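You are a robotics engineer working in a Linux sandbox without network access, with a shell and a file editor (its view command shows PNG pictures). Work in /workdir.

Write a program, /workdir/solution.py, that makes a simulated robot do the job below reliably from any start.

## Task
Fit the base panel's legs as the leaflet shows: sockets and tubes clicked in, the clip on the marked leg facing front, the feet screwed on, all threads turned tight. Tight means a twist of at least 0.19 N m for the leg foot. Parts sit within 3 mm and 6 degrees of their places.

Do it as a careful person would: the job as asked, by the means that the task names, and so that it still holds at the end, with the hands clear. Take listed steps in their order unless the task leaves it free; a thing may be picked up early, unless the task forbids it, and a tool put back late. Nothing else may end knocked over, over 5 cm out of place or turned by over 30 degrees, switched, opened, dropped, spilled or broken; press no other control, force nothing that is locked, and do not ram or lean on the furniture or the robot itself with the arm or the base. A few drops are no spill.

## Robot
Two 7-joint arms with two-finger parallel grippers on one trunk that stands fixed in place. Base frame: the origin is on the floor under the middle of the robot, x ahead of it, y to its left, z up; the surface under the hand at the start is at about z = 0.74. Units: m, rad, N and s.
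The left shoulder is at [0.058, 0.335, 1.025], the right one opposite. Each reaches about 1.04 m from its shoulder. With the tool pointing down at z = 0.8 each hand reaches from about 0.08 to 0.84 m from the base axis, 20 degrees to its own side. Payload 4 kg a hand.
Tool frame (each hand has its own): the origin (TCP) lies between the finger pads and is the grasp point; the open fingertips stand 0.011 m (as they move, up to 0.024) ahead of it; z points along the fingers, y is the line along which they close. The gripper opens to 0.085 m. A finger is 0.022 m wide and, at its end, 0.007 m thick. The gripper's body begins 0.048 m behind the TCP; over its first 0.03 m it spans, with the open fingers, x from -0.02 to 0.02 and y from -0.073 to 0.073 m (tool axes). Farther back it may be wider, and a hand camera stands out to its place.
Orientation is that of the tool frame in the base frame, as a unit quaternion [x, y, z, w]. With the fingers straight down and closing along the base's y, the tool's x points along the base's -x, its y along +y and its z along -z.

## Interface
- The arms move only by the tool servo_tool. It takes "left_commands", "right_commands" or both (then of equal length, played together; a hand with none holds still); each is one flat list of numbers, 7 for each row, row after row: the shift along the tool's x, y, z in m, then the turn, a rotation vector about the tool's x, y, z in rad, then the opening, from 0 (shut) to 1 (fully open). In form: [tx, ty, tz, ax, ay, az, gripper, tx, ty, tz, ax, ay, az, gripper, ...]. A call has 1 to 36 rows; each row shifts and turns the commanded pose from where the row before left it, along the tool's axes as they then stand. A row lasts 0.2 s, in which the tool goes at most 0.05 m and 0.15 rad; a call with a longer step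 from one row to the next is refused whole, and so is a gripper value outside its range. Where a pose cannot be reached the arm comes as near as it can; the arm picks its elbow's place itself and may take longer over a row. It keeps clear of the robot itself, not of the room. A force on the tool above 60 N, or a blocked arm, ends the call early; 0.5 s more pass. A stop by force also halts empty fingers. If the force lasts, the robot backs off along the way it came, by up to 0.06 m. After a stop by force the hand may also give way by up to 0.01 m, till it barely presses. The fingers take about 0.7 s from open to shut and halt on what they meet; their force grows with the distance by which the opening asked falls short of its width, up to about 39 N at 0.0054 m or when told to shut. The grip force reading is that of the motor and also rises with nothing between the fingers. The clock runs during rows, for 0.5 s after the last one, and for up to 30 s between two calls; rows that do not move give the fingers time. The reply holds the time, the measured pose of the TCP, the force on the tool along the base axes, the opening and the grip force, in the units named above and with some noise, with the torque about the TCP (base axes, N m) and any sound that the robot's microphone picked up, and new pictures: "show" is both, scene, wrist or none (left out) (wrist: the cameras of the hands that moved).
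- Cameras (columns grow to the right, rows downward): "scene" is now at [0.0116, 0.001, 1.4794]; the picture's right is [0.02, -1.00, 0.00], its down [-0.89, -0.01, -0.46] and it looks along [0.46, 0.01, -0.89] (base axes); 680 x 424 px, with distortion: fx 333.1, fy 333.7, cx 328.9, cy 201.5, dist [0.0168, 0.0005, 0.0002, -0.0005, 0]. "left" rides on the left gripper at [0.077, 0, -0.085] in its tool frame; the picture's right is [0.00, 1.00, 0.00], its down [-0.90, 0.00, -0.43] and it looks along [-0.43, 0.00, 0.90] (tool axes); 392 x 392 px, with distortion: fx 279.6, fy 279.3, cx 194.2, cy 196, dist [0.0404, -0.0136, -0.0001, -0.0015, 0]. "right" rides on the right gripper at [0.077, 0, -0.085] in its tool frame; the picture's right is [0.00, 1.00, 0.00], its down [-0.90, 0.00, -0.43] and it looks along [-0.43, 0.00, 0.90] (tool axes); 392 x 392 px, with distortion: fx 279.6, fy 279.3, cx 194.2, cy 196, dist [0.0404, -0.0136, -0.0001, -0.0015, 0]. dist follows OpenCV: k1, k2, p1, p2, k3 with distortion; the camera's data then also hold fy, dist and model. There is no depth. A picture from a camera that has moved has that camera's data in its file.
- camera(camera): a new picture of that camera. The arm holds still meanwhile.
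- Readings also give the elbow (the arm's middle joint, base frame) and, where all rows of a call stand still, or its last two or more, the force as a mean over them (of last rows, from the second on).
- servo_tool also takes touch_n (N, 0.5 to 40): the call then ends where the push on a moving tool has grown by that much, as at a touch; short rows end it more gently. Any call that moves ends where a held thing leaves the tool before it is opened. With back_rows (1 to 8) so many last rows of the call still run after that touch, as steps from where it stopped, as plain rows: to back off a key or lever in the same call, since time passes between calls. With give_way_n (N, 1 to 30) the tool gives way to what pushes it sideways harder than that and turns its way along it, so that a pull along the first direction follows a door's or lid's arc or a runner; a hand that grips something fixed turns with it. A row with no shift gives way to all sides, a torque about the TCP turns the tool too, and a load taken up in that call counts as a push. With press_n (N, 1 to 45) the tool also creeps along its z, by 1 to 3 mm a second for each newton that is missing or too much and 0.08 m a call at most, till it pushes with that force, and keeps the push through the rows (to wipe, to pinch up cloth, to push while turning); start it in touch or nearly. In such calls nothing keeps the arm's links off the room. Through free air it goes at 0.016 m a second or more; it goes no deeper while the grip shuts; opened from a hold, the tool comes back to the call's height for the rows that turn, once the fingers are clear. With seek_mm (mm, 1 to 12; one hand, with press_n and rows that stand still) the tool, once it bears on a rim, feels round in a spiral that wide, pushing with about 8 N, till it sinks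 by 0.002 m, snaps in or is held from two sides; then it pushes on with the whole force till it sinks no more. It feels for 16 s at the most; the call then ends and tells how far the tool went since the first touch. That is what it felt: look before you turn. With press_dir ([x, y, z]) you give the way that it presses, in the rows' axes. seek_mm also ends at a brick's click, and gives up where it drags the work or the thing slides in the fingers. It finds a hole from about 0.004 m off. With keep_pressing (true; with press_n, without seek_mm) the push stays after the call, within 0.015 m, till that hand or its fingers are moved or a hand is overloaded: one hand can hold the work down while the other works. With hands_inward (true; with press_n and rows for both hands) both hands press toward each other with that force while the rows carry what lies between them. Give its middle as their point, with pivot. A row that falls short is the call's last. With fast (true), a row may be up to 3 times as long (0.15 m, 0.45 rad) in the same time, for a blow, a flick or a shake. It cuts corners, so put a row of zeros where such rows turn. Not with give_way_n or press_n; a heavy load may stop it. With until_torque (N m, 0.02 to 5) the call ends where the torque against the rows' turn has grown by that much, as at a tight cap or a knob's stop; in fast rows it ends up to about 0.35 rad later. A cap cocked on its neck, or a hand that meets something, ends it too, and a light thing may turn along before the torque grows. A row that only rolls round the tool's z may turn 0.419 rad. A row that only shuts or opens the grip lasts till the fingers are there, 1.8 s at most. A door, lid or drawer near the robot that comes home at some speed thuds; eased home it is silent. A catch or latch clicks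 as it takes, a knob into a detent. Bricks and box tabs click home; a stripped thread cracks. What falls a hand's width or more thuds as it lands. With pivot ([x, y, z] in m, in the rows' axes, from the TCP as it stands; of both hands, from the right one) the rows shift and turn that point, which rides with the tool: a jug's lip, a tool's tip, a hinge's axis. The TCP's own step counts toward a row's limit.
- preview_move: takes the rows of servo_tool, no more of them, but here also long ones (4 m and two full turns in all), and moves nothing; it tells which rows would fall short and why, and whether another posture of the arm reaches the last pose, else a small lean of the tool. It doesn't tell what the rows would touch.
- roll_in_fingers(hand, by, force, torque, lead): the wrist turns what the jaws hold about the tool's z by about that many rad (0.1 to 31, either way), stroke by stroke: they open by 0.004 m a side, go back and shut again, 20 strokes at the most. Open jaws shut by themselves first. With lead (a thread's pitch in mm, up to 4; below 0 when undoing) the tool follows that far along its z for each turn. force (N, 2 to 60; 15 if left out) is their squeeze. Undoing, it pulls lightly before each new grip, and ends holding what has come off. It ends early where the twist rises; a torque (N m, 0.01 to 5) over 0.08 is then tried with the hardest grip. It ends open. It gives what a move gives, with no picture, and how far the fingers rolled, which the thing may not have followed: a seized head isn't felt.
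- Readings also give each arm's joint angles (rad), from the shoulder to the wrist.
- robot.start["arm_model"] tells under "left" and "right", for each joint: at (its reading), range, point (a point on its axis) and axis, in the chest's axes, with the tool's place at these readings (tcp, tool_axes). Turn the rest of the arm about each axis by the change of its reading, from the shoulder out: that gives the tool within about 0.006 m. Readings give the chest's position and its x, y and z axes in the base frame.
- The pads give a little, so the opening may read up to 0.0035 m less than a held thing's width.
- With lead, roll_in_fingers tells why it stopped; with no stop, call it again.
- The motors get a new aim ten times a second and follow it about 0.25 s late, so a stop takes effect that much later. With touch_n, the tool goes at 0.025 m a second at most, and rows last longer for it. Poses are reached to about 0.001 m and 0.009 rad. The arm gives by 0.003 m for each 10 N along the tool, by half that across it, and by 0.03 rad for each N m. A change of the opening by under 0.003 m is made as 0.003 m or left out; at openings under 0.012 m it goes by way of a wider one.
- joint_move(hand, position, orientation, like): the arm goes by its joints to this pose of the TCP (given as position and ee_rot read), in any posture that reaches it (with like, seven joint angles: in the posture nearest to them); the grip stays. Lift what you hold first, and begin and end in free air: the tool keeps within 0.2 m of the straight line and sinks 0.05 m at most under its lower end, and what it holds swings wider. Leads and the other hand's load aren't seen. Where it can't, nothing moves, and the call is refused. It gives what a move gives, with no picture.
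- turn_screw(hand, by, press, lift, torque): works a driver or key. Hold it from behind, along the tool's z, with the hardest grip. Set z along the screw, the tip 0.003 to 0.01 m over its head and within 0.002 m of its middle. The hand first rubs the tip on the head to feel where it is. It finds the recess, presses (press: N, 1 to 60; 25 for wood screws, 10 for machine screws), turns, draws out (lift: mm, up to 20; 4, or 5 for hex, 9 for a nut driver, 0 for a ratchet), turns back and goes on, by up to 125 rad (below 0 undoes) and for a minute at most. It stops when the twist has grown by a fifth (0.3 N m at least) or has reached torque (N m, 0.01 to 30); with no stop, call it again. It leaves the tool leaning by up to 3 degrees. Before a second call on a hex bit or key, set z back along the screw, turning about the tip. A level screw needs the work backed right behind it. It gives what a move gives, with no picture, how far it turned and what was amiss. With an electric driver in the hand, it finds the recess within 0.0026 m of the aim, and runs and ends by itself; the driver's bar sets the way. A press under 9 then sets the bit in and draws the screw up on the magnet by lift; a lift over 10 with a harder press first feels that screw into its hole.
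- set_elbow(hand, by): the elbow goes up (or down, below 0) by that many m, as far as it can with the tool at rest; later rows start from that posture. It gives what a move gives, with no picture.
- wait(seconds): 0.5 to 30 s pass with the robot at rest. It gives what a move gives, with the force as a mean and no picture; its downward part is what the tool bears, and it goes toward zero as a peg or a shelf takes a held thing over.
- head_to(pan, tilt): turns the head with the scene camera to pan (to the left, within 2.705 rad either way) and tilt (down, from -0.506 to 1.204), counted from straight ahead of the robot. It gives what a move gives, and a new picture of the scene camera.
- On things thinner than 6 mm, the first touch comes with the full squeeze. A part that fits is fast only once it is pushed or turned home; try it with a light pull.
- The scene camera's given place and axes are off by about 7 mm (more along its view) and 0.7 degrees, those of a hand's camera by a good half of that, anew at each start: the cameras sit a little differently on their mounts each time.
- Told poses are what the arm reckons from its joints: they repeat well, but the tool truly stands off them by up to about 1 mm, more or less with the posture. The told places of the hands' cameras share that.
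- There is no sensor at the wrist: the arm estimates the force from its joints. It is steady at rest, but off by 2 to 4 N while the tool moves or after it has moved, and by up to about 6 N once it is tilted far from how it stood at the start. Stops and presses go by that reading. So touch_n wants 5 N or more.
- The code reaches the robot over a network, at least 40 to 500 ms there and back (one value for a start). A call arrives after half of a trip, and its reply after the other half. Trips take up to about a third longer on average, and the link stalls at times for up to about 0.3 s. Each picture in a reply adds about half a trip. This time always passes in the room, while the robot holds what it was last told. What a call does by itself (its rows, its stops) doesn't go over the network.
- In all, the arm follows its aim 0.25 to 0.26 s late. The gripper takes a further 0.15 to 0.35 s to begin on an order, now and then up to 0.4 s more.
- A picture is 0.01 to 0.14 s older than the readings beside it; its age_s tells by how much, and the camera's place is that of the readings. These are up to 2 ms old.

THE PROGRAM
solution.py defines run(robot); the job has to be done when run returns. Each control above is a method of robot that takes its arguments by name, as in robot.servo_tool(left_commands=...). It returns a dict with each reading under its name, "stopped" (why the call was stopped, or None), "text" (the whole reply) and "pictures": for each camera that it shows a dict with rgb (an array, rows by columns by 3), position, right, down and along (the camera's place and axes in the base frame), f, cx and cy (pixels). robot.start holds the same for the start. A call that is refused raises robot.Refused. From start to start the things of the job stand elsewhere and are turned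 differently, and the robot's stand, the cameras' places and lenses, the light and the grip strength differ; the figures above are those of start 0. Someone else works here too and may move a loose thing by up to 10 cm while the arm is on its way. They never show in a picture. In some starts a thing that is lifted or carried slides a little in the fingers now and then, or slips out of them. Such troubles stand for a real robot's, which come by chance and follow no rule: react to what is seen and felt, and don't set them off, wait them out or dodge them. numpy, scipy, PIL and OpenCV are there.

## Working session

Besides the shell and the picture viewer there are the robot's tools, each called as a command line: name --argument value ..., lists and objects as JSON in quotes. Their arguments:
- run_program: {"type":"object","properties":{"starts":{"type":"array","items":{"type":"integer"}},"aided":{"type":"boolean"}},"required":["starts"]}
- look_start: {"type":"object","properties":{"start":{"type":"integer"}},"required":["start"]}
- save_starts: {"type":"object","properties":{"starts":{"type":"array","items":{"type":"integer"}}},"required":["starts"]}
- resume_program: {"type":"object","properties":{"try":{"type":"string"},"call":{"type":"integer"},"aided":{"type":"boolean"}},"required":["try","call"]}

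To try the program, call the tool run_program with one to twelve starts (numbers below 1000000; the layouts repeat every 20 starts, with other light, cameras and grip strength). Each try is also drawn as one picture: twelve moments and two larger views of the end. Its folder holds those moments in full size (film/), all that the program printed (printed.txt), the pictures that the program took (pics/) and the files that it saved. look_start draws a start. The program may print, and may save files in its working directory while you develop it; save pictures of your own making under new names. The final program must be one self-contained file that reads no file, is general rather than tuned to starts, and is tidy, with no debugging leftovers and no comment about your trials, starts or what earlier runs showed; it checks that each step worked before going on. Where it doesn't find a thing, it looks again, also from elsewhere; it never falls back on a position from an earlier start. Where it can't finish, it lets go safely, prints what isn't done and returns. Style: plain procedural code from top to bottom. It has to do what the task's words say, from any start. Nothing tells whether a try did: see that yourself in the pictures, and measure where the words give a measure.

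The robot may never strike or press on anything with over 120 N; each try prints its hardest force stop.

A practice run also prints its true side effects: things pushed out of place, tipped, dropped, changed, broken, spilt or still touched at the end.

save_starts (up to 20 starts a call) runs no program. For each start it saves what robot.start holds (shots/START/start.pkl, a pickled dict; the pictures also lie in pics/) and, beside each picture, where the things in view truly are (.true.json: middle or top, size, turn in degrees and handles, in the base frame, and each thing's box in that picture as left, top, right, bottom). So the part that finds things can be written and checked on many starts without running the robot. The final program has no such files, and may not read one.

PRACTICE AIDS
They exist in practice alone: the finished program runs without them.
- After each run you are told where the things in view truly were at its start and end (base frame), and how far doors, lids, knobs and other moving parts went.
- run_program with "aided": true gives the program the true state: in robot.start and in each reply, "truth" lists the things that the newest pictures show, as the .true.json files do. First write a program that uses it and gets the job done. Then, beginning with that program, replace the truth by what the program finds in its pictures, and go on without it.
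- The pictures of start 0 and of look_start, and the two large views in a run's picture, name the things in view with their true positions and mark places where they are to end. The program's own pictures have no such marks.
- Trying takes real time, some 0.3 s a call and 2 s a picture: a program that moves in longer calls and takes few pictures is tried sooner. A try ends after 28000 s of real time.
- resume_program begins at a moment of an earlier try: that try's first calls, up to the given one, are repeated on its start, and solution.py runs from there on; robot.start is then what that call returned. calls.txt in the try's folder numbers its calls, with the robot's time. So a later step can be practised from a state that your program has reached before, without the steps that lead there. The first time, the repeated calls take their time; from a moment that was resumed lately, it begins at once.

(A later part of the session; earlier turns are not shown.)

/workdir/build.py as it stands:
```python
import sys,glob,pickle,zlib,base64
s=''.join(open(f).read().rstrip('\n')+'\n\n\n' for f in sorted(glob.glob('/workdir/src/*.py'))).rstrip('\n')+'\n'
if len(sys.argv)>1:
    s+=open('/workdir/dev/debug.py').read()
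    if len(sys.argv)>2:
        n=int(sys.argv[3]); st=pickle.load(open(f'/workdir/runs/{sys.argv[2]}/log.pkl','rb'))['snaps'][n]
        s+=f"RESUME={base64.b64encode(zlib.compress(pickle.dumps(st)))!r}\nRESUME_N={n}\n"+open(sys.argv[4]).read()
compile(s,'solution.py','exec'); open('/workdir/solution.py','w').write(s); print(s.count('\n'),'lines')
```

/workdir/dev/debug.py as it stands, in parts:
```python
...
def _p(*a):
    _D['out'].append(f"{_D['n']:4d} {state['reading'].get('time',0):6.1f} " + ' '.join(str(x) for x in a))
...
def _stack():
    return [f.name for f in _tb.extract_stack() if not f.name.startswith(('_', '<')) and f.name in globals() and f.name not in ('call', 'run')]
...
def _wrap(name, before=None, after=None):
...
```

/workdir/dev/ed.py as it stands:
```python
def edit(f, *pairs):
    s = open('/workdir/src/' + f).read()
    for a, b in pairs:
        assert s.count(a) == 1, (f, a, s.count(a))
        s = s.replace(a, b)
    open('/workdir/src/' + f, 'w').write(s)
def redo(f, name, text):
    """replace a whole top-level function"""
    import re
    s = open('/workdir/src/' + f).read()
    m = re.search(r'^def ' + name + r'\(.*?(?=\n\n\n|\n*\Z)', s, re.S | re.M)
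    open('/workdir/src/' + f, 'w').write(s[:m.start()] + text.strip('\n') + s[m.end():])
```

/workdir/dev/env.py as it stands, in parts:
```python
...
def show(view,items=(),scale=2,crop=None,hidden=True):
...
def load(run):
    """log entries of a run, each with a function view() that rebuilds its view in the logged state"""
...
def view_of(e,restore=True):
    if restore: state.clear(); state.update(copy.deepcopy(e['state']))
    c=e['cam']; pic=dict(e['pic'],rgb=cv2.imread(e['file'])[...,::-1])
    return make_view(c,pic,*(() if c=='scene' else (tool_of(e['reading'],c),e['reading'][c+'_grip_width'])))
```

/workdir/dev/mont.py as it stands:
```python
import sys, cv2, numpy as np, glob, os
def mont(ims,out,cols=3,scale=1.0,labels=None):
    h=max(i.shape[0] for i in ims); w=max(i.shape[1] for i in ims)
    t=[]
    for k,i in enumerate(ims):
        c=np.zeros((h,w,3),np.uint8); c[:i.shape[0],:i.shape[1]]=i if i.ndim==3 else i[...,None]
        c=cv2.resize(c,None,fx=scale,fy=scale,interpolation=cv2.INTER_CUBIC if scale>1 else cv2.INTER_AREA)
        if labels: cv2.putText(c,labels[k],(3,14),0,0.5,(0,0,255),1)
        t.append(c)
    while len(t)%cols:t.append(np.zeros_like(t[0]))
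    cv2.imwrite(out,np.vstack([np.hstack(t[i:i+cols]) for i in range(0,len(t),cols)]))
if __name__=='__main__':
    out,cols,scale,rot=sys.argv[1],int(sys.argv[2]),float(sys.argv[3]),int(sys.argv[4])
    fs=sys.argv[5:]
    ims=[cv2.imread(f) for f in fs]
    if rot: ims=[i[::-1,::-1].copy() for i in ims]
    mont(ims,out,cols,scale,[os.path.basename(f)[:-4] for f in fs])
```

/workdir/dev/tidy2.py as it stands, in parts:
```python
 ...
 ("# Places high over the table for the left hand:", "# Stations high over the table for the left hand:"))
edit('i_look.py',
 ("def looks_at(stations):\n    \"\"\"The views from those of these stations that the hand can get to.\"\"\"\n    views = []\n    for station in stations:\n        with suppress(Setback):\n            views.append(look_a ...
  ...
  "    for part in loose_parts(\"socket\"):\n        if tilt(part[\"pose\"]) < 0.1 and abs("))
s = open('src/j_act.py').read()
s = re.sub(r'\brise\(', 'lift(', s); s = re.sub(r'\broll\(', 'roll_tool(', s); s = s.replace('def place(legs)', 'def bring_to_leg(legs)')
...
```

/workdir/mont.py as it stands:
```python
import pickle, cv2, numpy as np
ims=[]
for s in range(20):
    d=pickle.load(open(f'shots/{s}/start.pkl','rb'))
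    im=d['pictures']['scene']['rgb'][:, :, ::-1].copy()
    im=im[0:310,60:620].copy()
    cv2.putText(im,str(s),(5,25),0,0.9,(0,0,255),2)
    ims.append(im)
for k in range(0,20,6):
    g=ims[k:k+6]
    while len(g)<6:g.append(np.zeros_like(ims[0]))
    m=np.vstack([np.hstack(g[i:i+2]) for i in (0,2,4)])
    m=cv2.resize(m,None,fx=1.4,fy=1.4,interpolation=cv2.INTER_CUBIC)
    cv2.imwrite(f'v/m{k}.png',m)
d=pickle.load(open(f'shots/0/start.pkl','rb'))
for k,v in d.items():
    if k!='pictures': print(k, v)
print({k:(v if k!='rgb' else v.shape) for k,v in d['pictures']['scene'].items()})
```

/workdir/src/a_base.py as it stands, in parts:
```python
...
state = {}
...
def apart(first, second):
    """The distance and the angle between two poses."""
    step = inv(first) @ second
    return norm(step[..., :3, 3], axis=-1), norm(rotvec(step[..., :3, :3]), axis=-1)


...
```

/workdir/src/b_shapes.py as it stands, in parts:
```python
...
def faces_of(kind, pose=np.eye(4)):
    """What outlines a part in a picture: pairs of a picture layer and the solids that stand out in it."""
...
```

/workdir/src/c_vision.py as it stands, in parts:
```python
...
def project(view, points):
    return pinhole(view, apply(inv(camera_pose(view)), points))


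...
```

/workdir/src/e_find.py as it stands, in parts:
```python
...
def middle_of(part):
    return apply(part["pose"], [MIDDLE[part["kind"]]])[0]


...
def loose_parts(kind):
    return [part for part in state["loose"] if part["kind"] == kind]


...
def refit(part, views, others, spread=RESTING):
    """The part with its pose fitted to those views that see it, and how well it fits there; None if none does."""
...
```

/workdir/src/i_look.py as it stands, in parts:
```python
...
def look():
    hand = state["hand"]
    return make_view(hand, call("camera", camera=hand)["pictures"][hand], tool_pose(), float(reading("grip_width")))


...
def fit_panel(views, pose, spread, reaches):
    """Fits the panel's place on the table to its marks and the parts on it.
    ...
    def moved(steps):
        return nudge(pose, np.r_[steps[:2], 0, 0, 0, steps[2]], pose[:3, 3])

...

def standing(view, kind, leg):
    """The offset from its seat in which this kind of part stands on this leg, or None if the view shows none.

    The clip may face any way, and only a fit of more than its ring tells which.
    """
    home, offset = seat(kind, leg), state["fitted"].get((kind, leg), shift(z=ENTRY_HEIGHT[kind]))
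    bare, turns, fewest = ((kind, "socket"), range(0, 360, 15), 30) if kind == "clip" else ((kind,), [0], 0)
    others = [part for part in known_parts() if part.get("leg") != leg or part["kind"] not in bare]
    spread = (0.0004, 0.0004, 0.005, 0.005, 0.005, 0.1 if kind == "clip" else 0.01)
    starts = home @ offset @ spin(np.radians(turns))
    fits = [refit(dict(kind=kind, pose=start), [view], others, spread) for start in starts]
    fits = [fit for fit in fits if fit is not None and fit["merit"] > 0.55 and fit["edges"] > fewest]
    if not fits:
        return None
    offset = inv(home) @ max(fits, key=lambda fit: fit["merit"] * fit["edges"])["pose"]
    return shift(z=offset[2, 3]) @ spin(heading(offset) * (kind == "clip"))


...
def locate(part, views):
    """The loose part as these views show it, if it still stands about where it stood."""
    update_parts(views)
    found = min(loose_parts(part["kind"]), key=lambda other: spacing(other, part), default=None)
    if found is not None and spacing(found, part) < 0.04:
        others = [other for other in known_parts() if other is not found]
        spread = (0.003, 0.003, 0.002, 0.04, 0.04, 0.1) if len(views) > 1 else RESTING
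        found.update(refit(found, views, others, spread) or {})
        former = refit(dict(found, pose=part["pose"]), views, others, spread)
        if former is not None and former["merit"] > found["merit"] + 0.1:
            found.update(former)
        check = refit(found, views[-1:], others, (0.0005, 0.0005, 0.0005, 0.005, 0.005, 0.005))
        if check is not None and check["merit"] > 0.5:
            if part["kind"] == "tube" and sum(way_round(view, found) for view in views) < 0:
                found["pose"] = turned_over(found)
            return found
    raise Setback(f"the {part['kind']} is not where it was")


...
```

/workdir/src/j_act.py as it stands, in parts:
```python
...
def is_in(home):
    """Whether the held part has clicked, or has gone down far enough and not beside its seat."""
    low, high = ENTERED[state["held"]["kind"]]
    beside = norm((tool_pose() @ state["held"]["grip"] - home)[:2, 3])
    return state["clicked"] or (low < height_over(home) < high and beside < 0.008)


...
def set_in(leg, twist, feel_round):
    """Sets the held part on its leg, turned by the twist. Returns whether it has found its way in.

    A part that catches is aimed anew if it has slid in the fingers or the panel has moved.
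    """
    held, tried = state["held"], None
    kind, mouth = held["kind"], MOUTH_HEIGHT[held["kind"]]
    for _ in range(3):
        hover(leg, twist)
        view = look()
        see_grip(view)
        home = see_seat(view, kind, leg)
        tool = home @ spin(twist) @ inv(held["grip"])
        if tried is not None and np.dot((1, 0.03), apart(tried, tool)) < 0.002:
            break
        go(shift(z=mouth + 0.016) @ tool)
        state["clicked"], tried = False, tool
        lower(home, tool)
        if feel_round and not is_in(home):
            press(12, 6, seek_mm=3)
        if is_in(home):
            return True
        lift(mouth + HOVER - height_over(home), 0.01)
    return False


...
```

```bash
cd /workdir && cat src/e_find.py
```

```text
# ---------------------------------------------------------------- boards, leaflet and carton

def box_solid(box):
    return block(*np.outer(box["half"], (-1, 1)))


def panel_box():
    return dict(pose=state["panel"] @ shift(z=-PANEL_THICKNESS / 2), half=np.r_[PANEL_HALF, PANEL_THICKNESS / 2])


def find_leaflet(view):
    """The leaflet's front face as a thick slab, or None."""
    def rim(margin):
        side = [[0, y * (0.21 + margin), z] for y in (-1, 1) for z in np.linspace(0.02, 0.2, 7)]
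        return np.array(side + [[0, y, -margin] for y in np.linspace(-0.19, 0.19, 13)])

    lean = shift(x=LEAFLET_FACE[0, 0]) @ pitch(np.arctan2(-LEAFLET_FACE[0, 0], LEAFLET_FACE[2, 2]))
    pale = view["pale"] * ~silhouette(view, [box_solid(panel_box())], panel_box()["pose"], 2)
    places = block(np.arange(0.5, 1.0, 0.012), np.arange(-0.45, 0.45, 0.012), (state["table"],))
    best = (0.35, None)
    for angle in np.radians(np.arange(-40, 41, 4)):
        inner, outer = (sample(pale, project(view, places[:, None] + apply(spin(angle) @ lean, rim(margin))))
                        for margin in (-0.01, 0.015))
        score = (inner - outer).mean(axis=1)
        if score.max() > best[0]:
            best = (score.max(), shift(*places[score.argmax()]) @ spin(angle))
    if best[1] is None:
        return None
    pose = fit_pose([view], [("white", [LEAFLET_FACE])], best[1], [0.01, 0.01, 0, 0, 0, 0.05], (6, 4, 2))[0]
    return dict(pose=pose @ lean @ shift(0.06, 0, 0.141), half=np.array([0.06, 0.21, 0.141]))


def find_table(view):
    """The wooden top that the panel lies on, as a box, and the cartons that stand on it."""
    cell = 0.005
    top = top_view(clear_of_furniture(view), state["table"], cell, ("red", "green", "blue"))
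    places = unproject(top, np.dstack(np.indices(top["size"])[::-1]), state["table"])
    warm = (top["blue"] < 0.78 * top["red"]) & (top["red"] > 0.35) & ~top["hidden"]

    def areas(mask, size):
        thick = cv2.morphologyEx(mask.astype(np.uint8), cv2.MORPH_OPEN, np.ones((size, size)))
        count, labels = cv2.connectedComponents(thick)
        return [places[labels == label] for label in range(1, count)]

    def bounds(low, high):
        return dict(pose=shift(*(low + high) / 2), half=(high - low) / 2)

    wood = np.vstack([patch for patch in areas(warm & (top["green"] > 0.81 * top["red"]) & (top["red"] > 0.6), 4)
                      if norm(patch - state["panel"][:3, 3], axis=1).min() < 0.25])
    table = bounds(wood.min(axis=0) - 0.1 * UP, wood.max(axis=0))
    on_table = (np.abs(places - table["pose"][:3, 3]) < table["half"] - 0.02)[..., :2].all(axis=-1)
    cardboard = warm & (top["green"] < 0.79 * top["red"]) & on_table & (places[..., 0] > 0.65)
    cartons = [bounds(patch.min(axis=0) - (0.005, 0.03, 0), patch.max(axis=0) + (0.1, 0.03, 0.2))
               for patch in areas(cardboard, 6) if len(patch) * cell ** 2 > 0.003]
    return table, cartons


def find_boards(view):
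    """The square boards that the sockets and feet come on, each known by its four holes or the parts in them."""
    cell, height = 0.002, state["table"] + 0.025
    top = top_view(masked(clear_of_furniture(view), parts_mask(view, known_parts(), 2)), height, cell, ("red",))
    hollow = (top["red"] < 0.68 * cv2.medianBlur(np.uint8(np.clip(top["red"], 0, 2) * 100), 25) / 100) & ~top["hidden"]
    hollows = [(middle, area * cell ** 2) for middle, area in blobs(hollow)]
    holes = [unproject(top, middle, height) for middle, area in hollows if 1.2e-4 < area < 7e-4]
    small = [unproject(top, middle, height - 0.013) for middle, area in hollows if 2e-5 < area <= 1.2e-4]
    upright = {kind: [middle_of(part) for part in loose_parts(kind) if tilt(part["pose"]) < 0.1] for kind in COUNT}
    sockets = upright["socket"] + [(a + b) / 2 for a, b in itertools.combinations(small, 2)
                                   if abs(norm(b - a) - 2 * PEG_X) < 0.005]
    spots = np.array(sockets + upright["foot"] + holes).reshape(-1, 3) * (1, 1, 0)
    options, boards = [], []
    for a, b in itertools.permutations(spots, 2):
        if abs(norm(b - a) - BOARD_PITCH) < 0.007 and covers(state["top"], a) and not covers(panel_box(), a):
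            pose = shift(*(a + b) / 2) @ spin(np.arctan2(b[1] - a[1], b[0] - a[0])) @ shift(y=BOARD_PITCH / 2)
            gaps = norm(apply(pose, BOARD_HOLES)[:, None] - spots, axis=-1).min(axis=1)
            options.append((ramp(gaps, 0.015, 0).sum(), pose))
    for score, pose in sorted(options, key=lambda option: -option[0]):
        if score > 2.2 and all(norm((pose - board["pose"])[:2, 3]) > 2 * BOARD_HALF - 0.01 for board in boards):
            board = dict(pose=pose, half=np.array([BOARD_HALF, BOARD_HALF, 0.0125]))
            if sum(covers(board, spot) for spot in sockets) > 1:
                board["half"][2] = 0.006
            boards.append(dict(board, pose=shift(z=state["table"] + board["half"][2]) @ pose))
    return boards + [old for old in state["boards"] if not any(covers(board, old["pose"][:3, 3]) for board in boards)]


def covers(box, point, margin=0):
    return (np.abs(apply(inv(box["pose"]), [point])[0, :2]) < box["half"][:2] + margin).all()


# ---------------------------------------------------------------- loose parts

CELL = 0.003
# How far a part may shift and turn in a fit, if it rests on a level top and if it may lean on something.
RESTING = (0.005, 0.005, 0.001, 0.005, 0.005, 0.15)
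LEANING = (0.01, 0.01, 0.01, 0.3, 0.3, 0.3)


def middle_of(part):
    return apply(part["pose"], [MIDDLE[part["kind"]]])[0]


def spacing(part, other):
    return norm(middle_of(part) - middle_of(other))


def loose_parts(kind):
    return [part for part in state["loose"] if part["kind"] == kind]


def seat(kind, leg):
    """Where this kind of part sits on this leg when it is home."""
    return state["panel"] @ shift(*LEGS[leg] + SEAT_HEIGHT[kind] * UP)


def fitted_parts():
    return [dict(kind=kind, leg=leg, pose=seat(kind, leg) @ offset) for (kind, leg), offset in state["fitted"].items()]


def known_parts():
    return state["loose"] + fitted_parts()


def parts_mask(view, parts, margin):
    mask = np.zeros(view["size"], bool)
    for part in parts:
        mask |= silhouette(view, SOLIDS[part["kind"]], part["pose"])
    return widen(mask, margin)


def supports(point):
    """The heights on which a part at this place may rest; a board's holes go nearly down to the table."""
    if covers(panel_box(), point):
        return [state["panel"][2, 3]]
    tops = [state["table"] + 2 * board["half"][2] for board in state["boards"] if covers(board, point)]
    return [state["table"] + 0.0025 * bool(tops)] + tops


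def settle(kind, rot, point, support):
    """A part turned like this, with its middle over the point and its lowest corner on the support."""
    pose = frame(rot, point - rot @ MIDDLE[kind])
    return shift(z=support - apply(pose, np.vstack(SOLIDS[kind]))[:, 2].min()) @ pose


def clear_of(view, boxes):
    for box in boxes:
        view = masked(view, silhouette(view, [box_solid(box)], box["pose"], 2))
    return view


def clear_of_furniture(view):
    return clear_of(view, state["furniture"])


def patches(top, layer, thickness):
    """The pixels in the middles of those patches in a layer of a top view that are thick enough to be a part."""
    depth = cv2.distanceTransform(((top[layer] > 0.5) & ~top["hidden"]).astype(np.uint8), cv2.DIST_L2, 5) * CELL
    depth[widen(depth > 0.045, round(0.045 / CELL))] = 0
    middles = []
    while depth.max() > thickness / 2:
        middles.append(cv2.minMaxLoc(depth)[3])
        cv2.circle(depth, middles[-1], round(0.03 / CELL), 0, -1)
    return middles


def black_guesses(top, pixel, kinds):
    """The resting parts whose silhouettes best match the dark patch at this pixel of a top view."""
    half, slack = 28, 12
    patch = dict(top, size=(2 * half + 1,) * 2, lens=top["lens"].copy())
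    patch["lens"][:2, 2] -= np.array(pixel) - half
    seed = unproject(top, pixel, state["table"] + 0.025)
    rests, masks = [], []
    for kind, (level, support) in itertools.product(kinds, enumerate(supports(seed))):
        for roll, lean, headings, odds in RESTS[kind]:
            for rot in Rotation.from_euler("xyz", [(roll, lean, h) for h in headings], degrees=True).as_matrix():
                height = middle_of(dict(kind=kind, pose=settle(kind, rot, seed, support)))[2]
                pose = settle(kind, rot, unproject(top, pixel, height), support)
                inside = silhouette(patch, SOLIDS[kind], pose)
                rests.append((kind, (roll, lean, level), pose, height, odds - 0.1 * level))
                masks.append([inside / inside.sum(), (widen(inside, 2) & ~inside) / (widen(inside, 2) & ~inside).sum()])
    masks = np.array(masks, np.float32).reshape(2 * len(rests), -1)
    total, seen = (sliding_window_view(np.pad(image, half + slack)[pixel[1]:, pixel[0]:], patch["size"])
                   [:2 * slack + 1, :2 * slack + 1].reshape(-1, masks.shape[1]).astype(np.float32) @ masks.T
                   for image in (top["dark"] * ~top["hidden"], ~top["hidden"]))
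    means = (total + 0.4 * (1 - seen) ** 2) / (seen + (1 - seen) ** 2)
    scores = (means[:, 0::2] - means[:, 1::2]) * [rest[-1] for rest in rests]
    guesses = {}
    for number in np.argsort(-scores.max(axis=0)):
        kind, rest, pose, height, odds = rests[number]
        if scores[:, number].max() > max(0.4, scores.max() - 0.25) and len(guesses) < 5:
            offset = np.array(np.unravel_index(scores[:, number].argmax(), (2 * slack + 1,) * 2))[::-1] - slack
            moved = shift(*unproject(top, pixel + offset, height) - unproject(top, pixel, height)) @ pose
            guesses.setdefault((kind, rest), dict(kind=kind, pose=moved, odds=odds))
    return list(guesses.values())


def clip_guesses(view, each=3):
    """Places where a bright ring with a neck and a plate shows; so many each for the table, panel and boards."""
    cell, guesses = 0.0015, []
    for box in [None, panel_box()] + state["boards"]:
        support = box["pose"][2, 3] + box["half"][2] if box else state["table"]
        top = top_view(masked(view, parts_mask(view, known_parts(), 0)), support + 0.019, cell, ("white",))
        image = np.where(top["hidden"], 0.6, np.maximum(top["white"], 0.5)).astype(np.float32)
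        on_box = silhouette(top, [box_solid(box or panel_box())], (box or panel_box())["pose"])
        where = (~top["hidden"] & (on_box if box else ~on_box)).astype(np.uint8)
        patch = dict(name=None, size=(65, 65), told=frame(np.diag([1.0, -1.0, -1.0]), (0, 0, 10)),
                     lens=np.array([[10 / cell, 0, 32], [0, 10 / cell, 32], [0, 0, 1]]))
        options = []
        for turned in spin(np.radians(np.arange(0, 360, 15))):
            whole, bore = (silhouette(patch, solids, turned) for _, solids in faces_of("clip"))
            bright, near = whole & ~bore, widen(whole, 4)
            kernel = bright / bright.sum() - (near & ~bright) / (near & ~bright).sum()
            _, score, _, best = cv2.minMaxLoc(cv2.filter2D(image, -1, kernel.astype(np.float32)), where)
            options.append((score, shift(*unproject(top, np.array(best), support + 0.019) - 0.019 * UP) @ turned))
        options.sort(key=lambda option: -option[0])
        guesses += [dict(kind="clip", pose=pose, odds=1) for score, pose in options[:each] if score > 0.06]
    return guesses


def carved_starts(kind, views, point):
    """Poses of every attitude about the middle of the black or pale thing that these views show near the point."""
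    across = np.arange(-0.06, 0.061, 0.005)
    grid = block(point[0] + across, point[1] + across, state["table"] + across + 0.065)
    if kind == "clip":
        views = [clear_of(view, [panel_box()]) for view in views]
    pixels = [project(view, grid) for view in views]
    seen = np.array([~is_hidden(view, where) for view, where in zip(views, pixels)])
    shows = np.array([sample(view[TINT[kind]], where) > 0.5 for view, where in zip(views, pixels)])
    bulk = grid[(shows | ~seen).all(axis=0) & (seen.sum(axis=0) >= max(len(views) - 1, 2))]
    rots = Rotation.create_group("I").as_matrix() @ turn((0.2, 0.3, 0))
    return list(frame(rots, np.median(bulk, axis=0) - rots @ MIDDLE[kind])) if len(bulk) > 60 else []


def clip_starts(views, point):
    """Level and leaning poses about the clips that these views suggest near the point."""
    guesses = [guess for view in views for guess in clip_guesses(view, 1) if norm(middle_of(guess) - point) < 0.05]
    steps = [np.zeros(6)] + [np.r_[0, 0, 0.01, lean] for lean in disc(0.4, 0)[::8]]
    return [nudge(guess["pose"], step, middle_of(guess)) for guess in guesses for step in steps]


def turned_over(part):
    """The pose of a tube or clip that lies in the same place the other way round."""
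    return part["pose"] @ shift(z={"tube": 0.1, "clip": 0.018}[part["kind"]]) @ pitch(np.pi)


def leaning_guesses(kind, views, point):
    """Parts that fit what these views show near the point, however they lie."""
    starts = carved_starts(kind, views, point) + (clip_starts(views, point) if kind == "clip" else [])
    fits = [fit_pose(views, faces_of(kind, start), start, LEANING, (24, 16, 10, 6), centre=MIDDLE[kind])
            for start in starts]
    guesses = [dict(kind=kind, pose=pose, odds=1) for pose, _, _ in sorted(fits, key=lambda fit: -fit[2])[:10]]
    return guesses + [dict(guess, pose=turned_over(guess)) for guess in guesses if kind == "clip"]


def sees(view, part):
    points = apply(part["pose"], np.vstack(SOLIDS[part["kind"]]))
    nearest = apply(inv(camera_pose(view)), points)[:, 2].min()
    return nearest > 0.05 and is_hidden(view, project(view, points)).mean() < 0.4


def refit(part, views, others, spread=RESTING):
    """The part with its pose fitted to those views that see it, and how well it fits there; None if none does."""
    kind = part["kind"]
    views = [masked(view, parts_mask(view, others, 1)) for view in views if sees(view, part)]
    views = [view for view in views if sees(view, part)] or views
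    if not views:
        return None
    pose, share, count = fit_pose(views, faces_of(kind, part["pose"]), part["pose"], spread, (8, 5, 3, 2, 1.5),
                                  centre=MIDDLE[kind])
    if kind != "clip":
        glare = 0.8 if kind == "foot" else 0.5  # flat black faces shine grey against the light
        inside = np.concatenate([(view["dark"] + glare * view["pale"])[~widen(~silhouette(view, SOLIDS[kind], pose), 2)
                                                                        & ~view["hidden"]] for view in views])
        share *= ramp(inside.sum() / max(len(inside), 1), 0.45, 0.85)
    known = part.get("known", False) or part.get("views", 0) > 1
    return dict(part, pose=pose, merit=share * ramp(count, 5, 25), edges=count, views=len(views), known=known)


def open_legs(kind):
    legs = [state["marked"]] if kind == "clip" else range(len(LEGS))
    return [leg for leg in legs if (kind, leg) not in state["fitted"]]


def unfitted(kind):
    return len(open_legs(kind))


def adopt(guesses, views):
    """Adds the guess that fits the views best to the loose parts, if it fits well and its place is free.

    Among the things on the benches beside the table, a part has to fit better and in several views.
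    """
    def believed(guess):
        middle, sure = middle_of(guess), guess.get("sure") or (guess["merit"] > 0.65 and guess["views"] > 1)
        return (guess["merit"] > 0.5 and (sure or covers(state["top"], middle))
                and all(norm((middle - middle_of(part))[:2]) > 0.028 for part in known_parts()))

    guesses = [refit(guess, views, known_parts()) for guess in guesses]
    guesses = [guess for guess in guesses if guess is not None and believed(guess)]
    if guesses:
        best = max(guesses, key=lambda guess: guess["merit"] * guess["odds"] + 0.15 * guess["known"])
        state["loose"].append(dict(best, sure=not covers(state["top"], middle_of(best))))


def update_parts(views, margin=0):
    """Brings the list of loose parts up to date: parts that these views contradict leave it, new ones join it.

    New ones are sought on the table and up to the margin beyond its edges.
    """
    views = [clear_of_furniture(view) for view in views]
    for part in state["loose"]:
        part.update(refit(part, views, [other for other in known_parts() if other is not part]) or {"views": 0})
    doubtful = [part for part in state["loose"] if part["views"] and part["merit"] < 0.8]
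    state["loose"] = [part for part in state["loose"] if not (part["views"] and part["merit"] < 0.8)]
    kinds = [kind for kind in COUNT if kind != "clip" and unfitted(kind)]
    for view in views:
        top = top_view(view, state["table"] + 0.025, CELL, ("dark",))
        for pixel in patches(masked(top, parts_mask(top, known_parts(), 1)), "dark", 0.022):
            taken, place = parts_mask(top, known_parts(), 1), unproject(top, pixel, state["table"] + 0.025)
            if kinds and not taken[pixel[::-1]] and covers(state["top"], place, margin):
                near = [part for part in doubtful if parts_mask(top, [part], 0)[pixel[::-1]]]
                adopt(near + black_guesses(masked(top, taken), pixel, kinds), views)
        if unfitted("clip") and not any(part["merit"] > 0.7 for part in loose_parts("clip")):
            adopt([part for part in doubtful if part["kind"] == "clip"] + clip_guesses(view), views)
    for part in doubtful:
        adopt([part], views)
    ranked = sorted(state["loose"], key=lambda part: -part["merit"] * part["odds"] - 0.1 * min(part["views"], 2))
    state["loose"] = [part for kind in COUNT for part in [p for p in ranked if p["kind"] == kind][:unfitted(kind)]]
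```

```bash
cd /workdir && cat > dev/t_149.py <<'E'
exec(open('/workdir/dev/env.py').read())
L=load('055_start149')
ims=[]
for e in L:
    if 628<=e['n']<=649 and e['cam']!='scene':
        v=view_of(e); p=loose_parts('clip')[0]
        c=project(v,middle_of(p)[None])[0]
        r=refit(p,[v],[])
        print(e['n'],e['stack'][-3:],p['merit'],r and r['merit'])
        ims.append(show(v,[(faces_of('clip',p['pose']),p['pose'])],scale=2,crop=(c,90)))
cv2.imwrite('/workdir/v/m149c.png',np.vstack([np.hstack(ims[:3]),np.hstack(ims[3:6])]))
E
OPENBLAS_NUM_THREADS=1 python dev/t_149.py
```

```text
629 ['looks_at', 'look_at', 'look'] 0.7646623469976692 0.795244857356451
631 ['fit_next', 'take', 'look'] 0.8011984538830081 0.4825548333528341
638 ['looks_at', 'look_at', 'look'] 0.8602049432100838 0.8070850355741452
640 ['fit_next', 'take', 'look'] 0.8011058947836364 0.4800314596546695
647 ['looks_at', 'look_at', 'look'] 0.8457637619973016 0.8185205116981425
649 ['fit_next', 'take', 'look'] 0.822038091779052 0.48096002578149644
```

View /workdir/v/m149c.png

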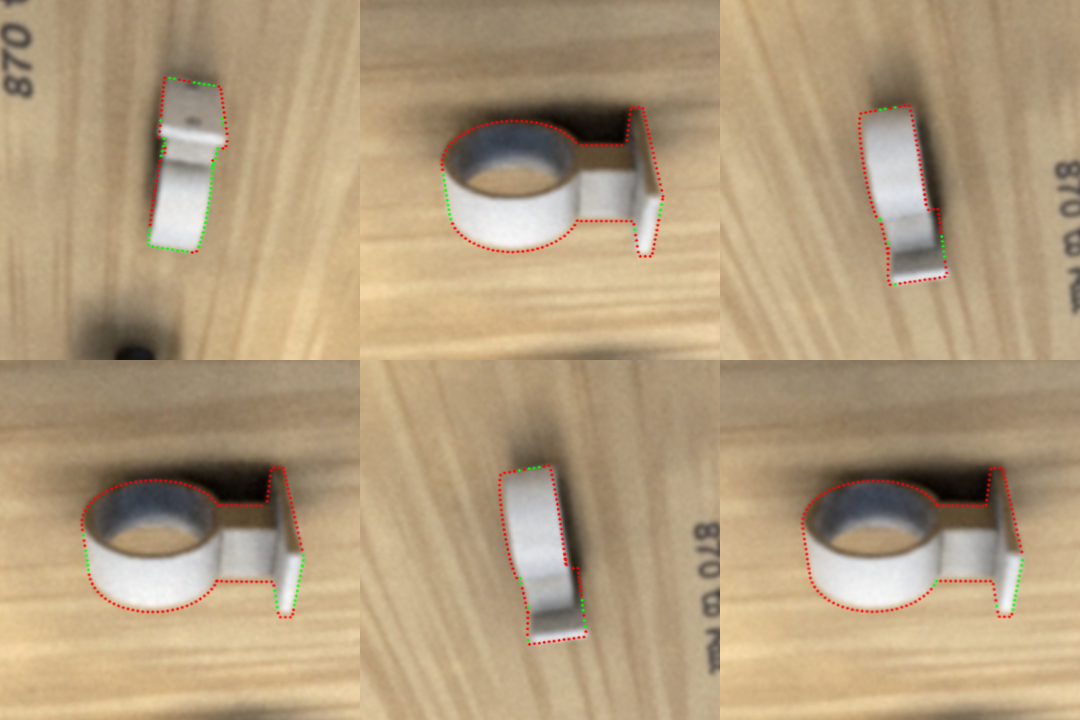

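```bash
cd /workdir && cp -r src src_bak7 && grep -n "APPROACH *[,=]\|HOVER *[,=]\|MOUTH_HEIGHT *=\|CLIP_DROP *=\|ENTRY_HEIGHT *=" src/*.py | head; cd dev && python - <<'E'
from ed import *
edit('i_look.py',
('''        if check is not None and check["merit"] > 0.5:
''','''        least = 0.35 if part["kind"] == "clip" else 0.5  # the clip's shaded side takes on the table's colour
        if check is not None and check["merit"] > least:
'''),
('''def standing(view, kind, leg):
''','''def panel_stays():
    """Whether a new picture agrees with where the panel and its legs are thought to be."""
    _, count, in_sight = fit_panel([look()], state["panel"], 0.002, (6, 4, 3, 2, 1.5))
    return in_sight < 30 or count > 0.3 * in_sight


def standing(view, kind, leg):
'''))
edit('j_act.py',
('''    A part that catches is aimed anew if it has slid in the fingers or the panel has moved.
''','''    A part that catches is aimed anew if it has slid in the fingers or the panel has moved. The clip goes down
    without a touch, so only a picture tells that its leg is still there.
'''),
('''        if is_in(home):
            return True
''','''        if is_in(home) and (kind != "clip" or feel_round or panel_stays()):
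            return True
'''))
E
cat >> debug.py <<'E'
def _fp(x, r, views, *a):
    if 'panel_stays' in _stack(): _p('panel_stays', round(float(r[1]), 1), r[2], (apart(r[0], state['panel'])[0] * 1e3).round(1))
_wrap('fit_panel', None, _fp)
E
cd .. && python build.py && python dev/lint.py && python build.py d
```

```text
src/b_shapes.py:28:ENTRY_HEIGHT = {"socket": 0.002, "tube": 0.002, "clip": 0.0, "foot": 0.016}  # over the seat, till it is made fast
src/g_plan.py:24:MOUTH_HEIGHT = {"socket": 0.01, "tube": 0.023, "clip": 0.077, "foot": 0.022}
src/g_plan.py:25:CLIP_DROP = 0.016
src/g_plan.py:26:HOVER = 0.025
src/g_plan.py:27:APPROACH = 0.07
src/g_plan.py:86:    costs = placing_costs(grasp["hand"], tools, grasp["width"], MOUTH_HEIGHT[kind] + HOVER, things)
src/g_plan.py:115:    return np.minimum(*(placing_costs(grasp["hand"], way, grasp["width"], APPROACH, things)
src/g_plan.py:143:    costs = np.array(costs) + slant(tools) ** 2 + placing_costs(grasp["hand"], tools, grasp["width"], APPROACH, things)
src/j_act.py:60:    lift(0.1 if kind == "socket" else APPROACH, 0.015)
src/j_act.py:90:    lift(APPROACH, 0.015)
2066 lines
[]
unused ['run']
2176 lines
```

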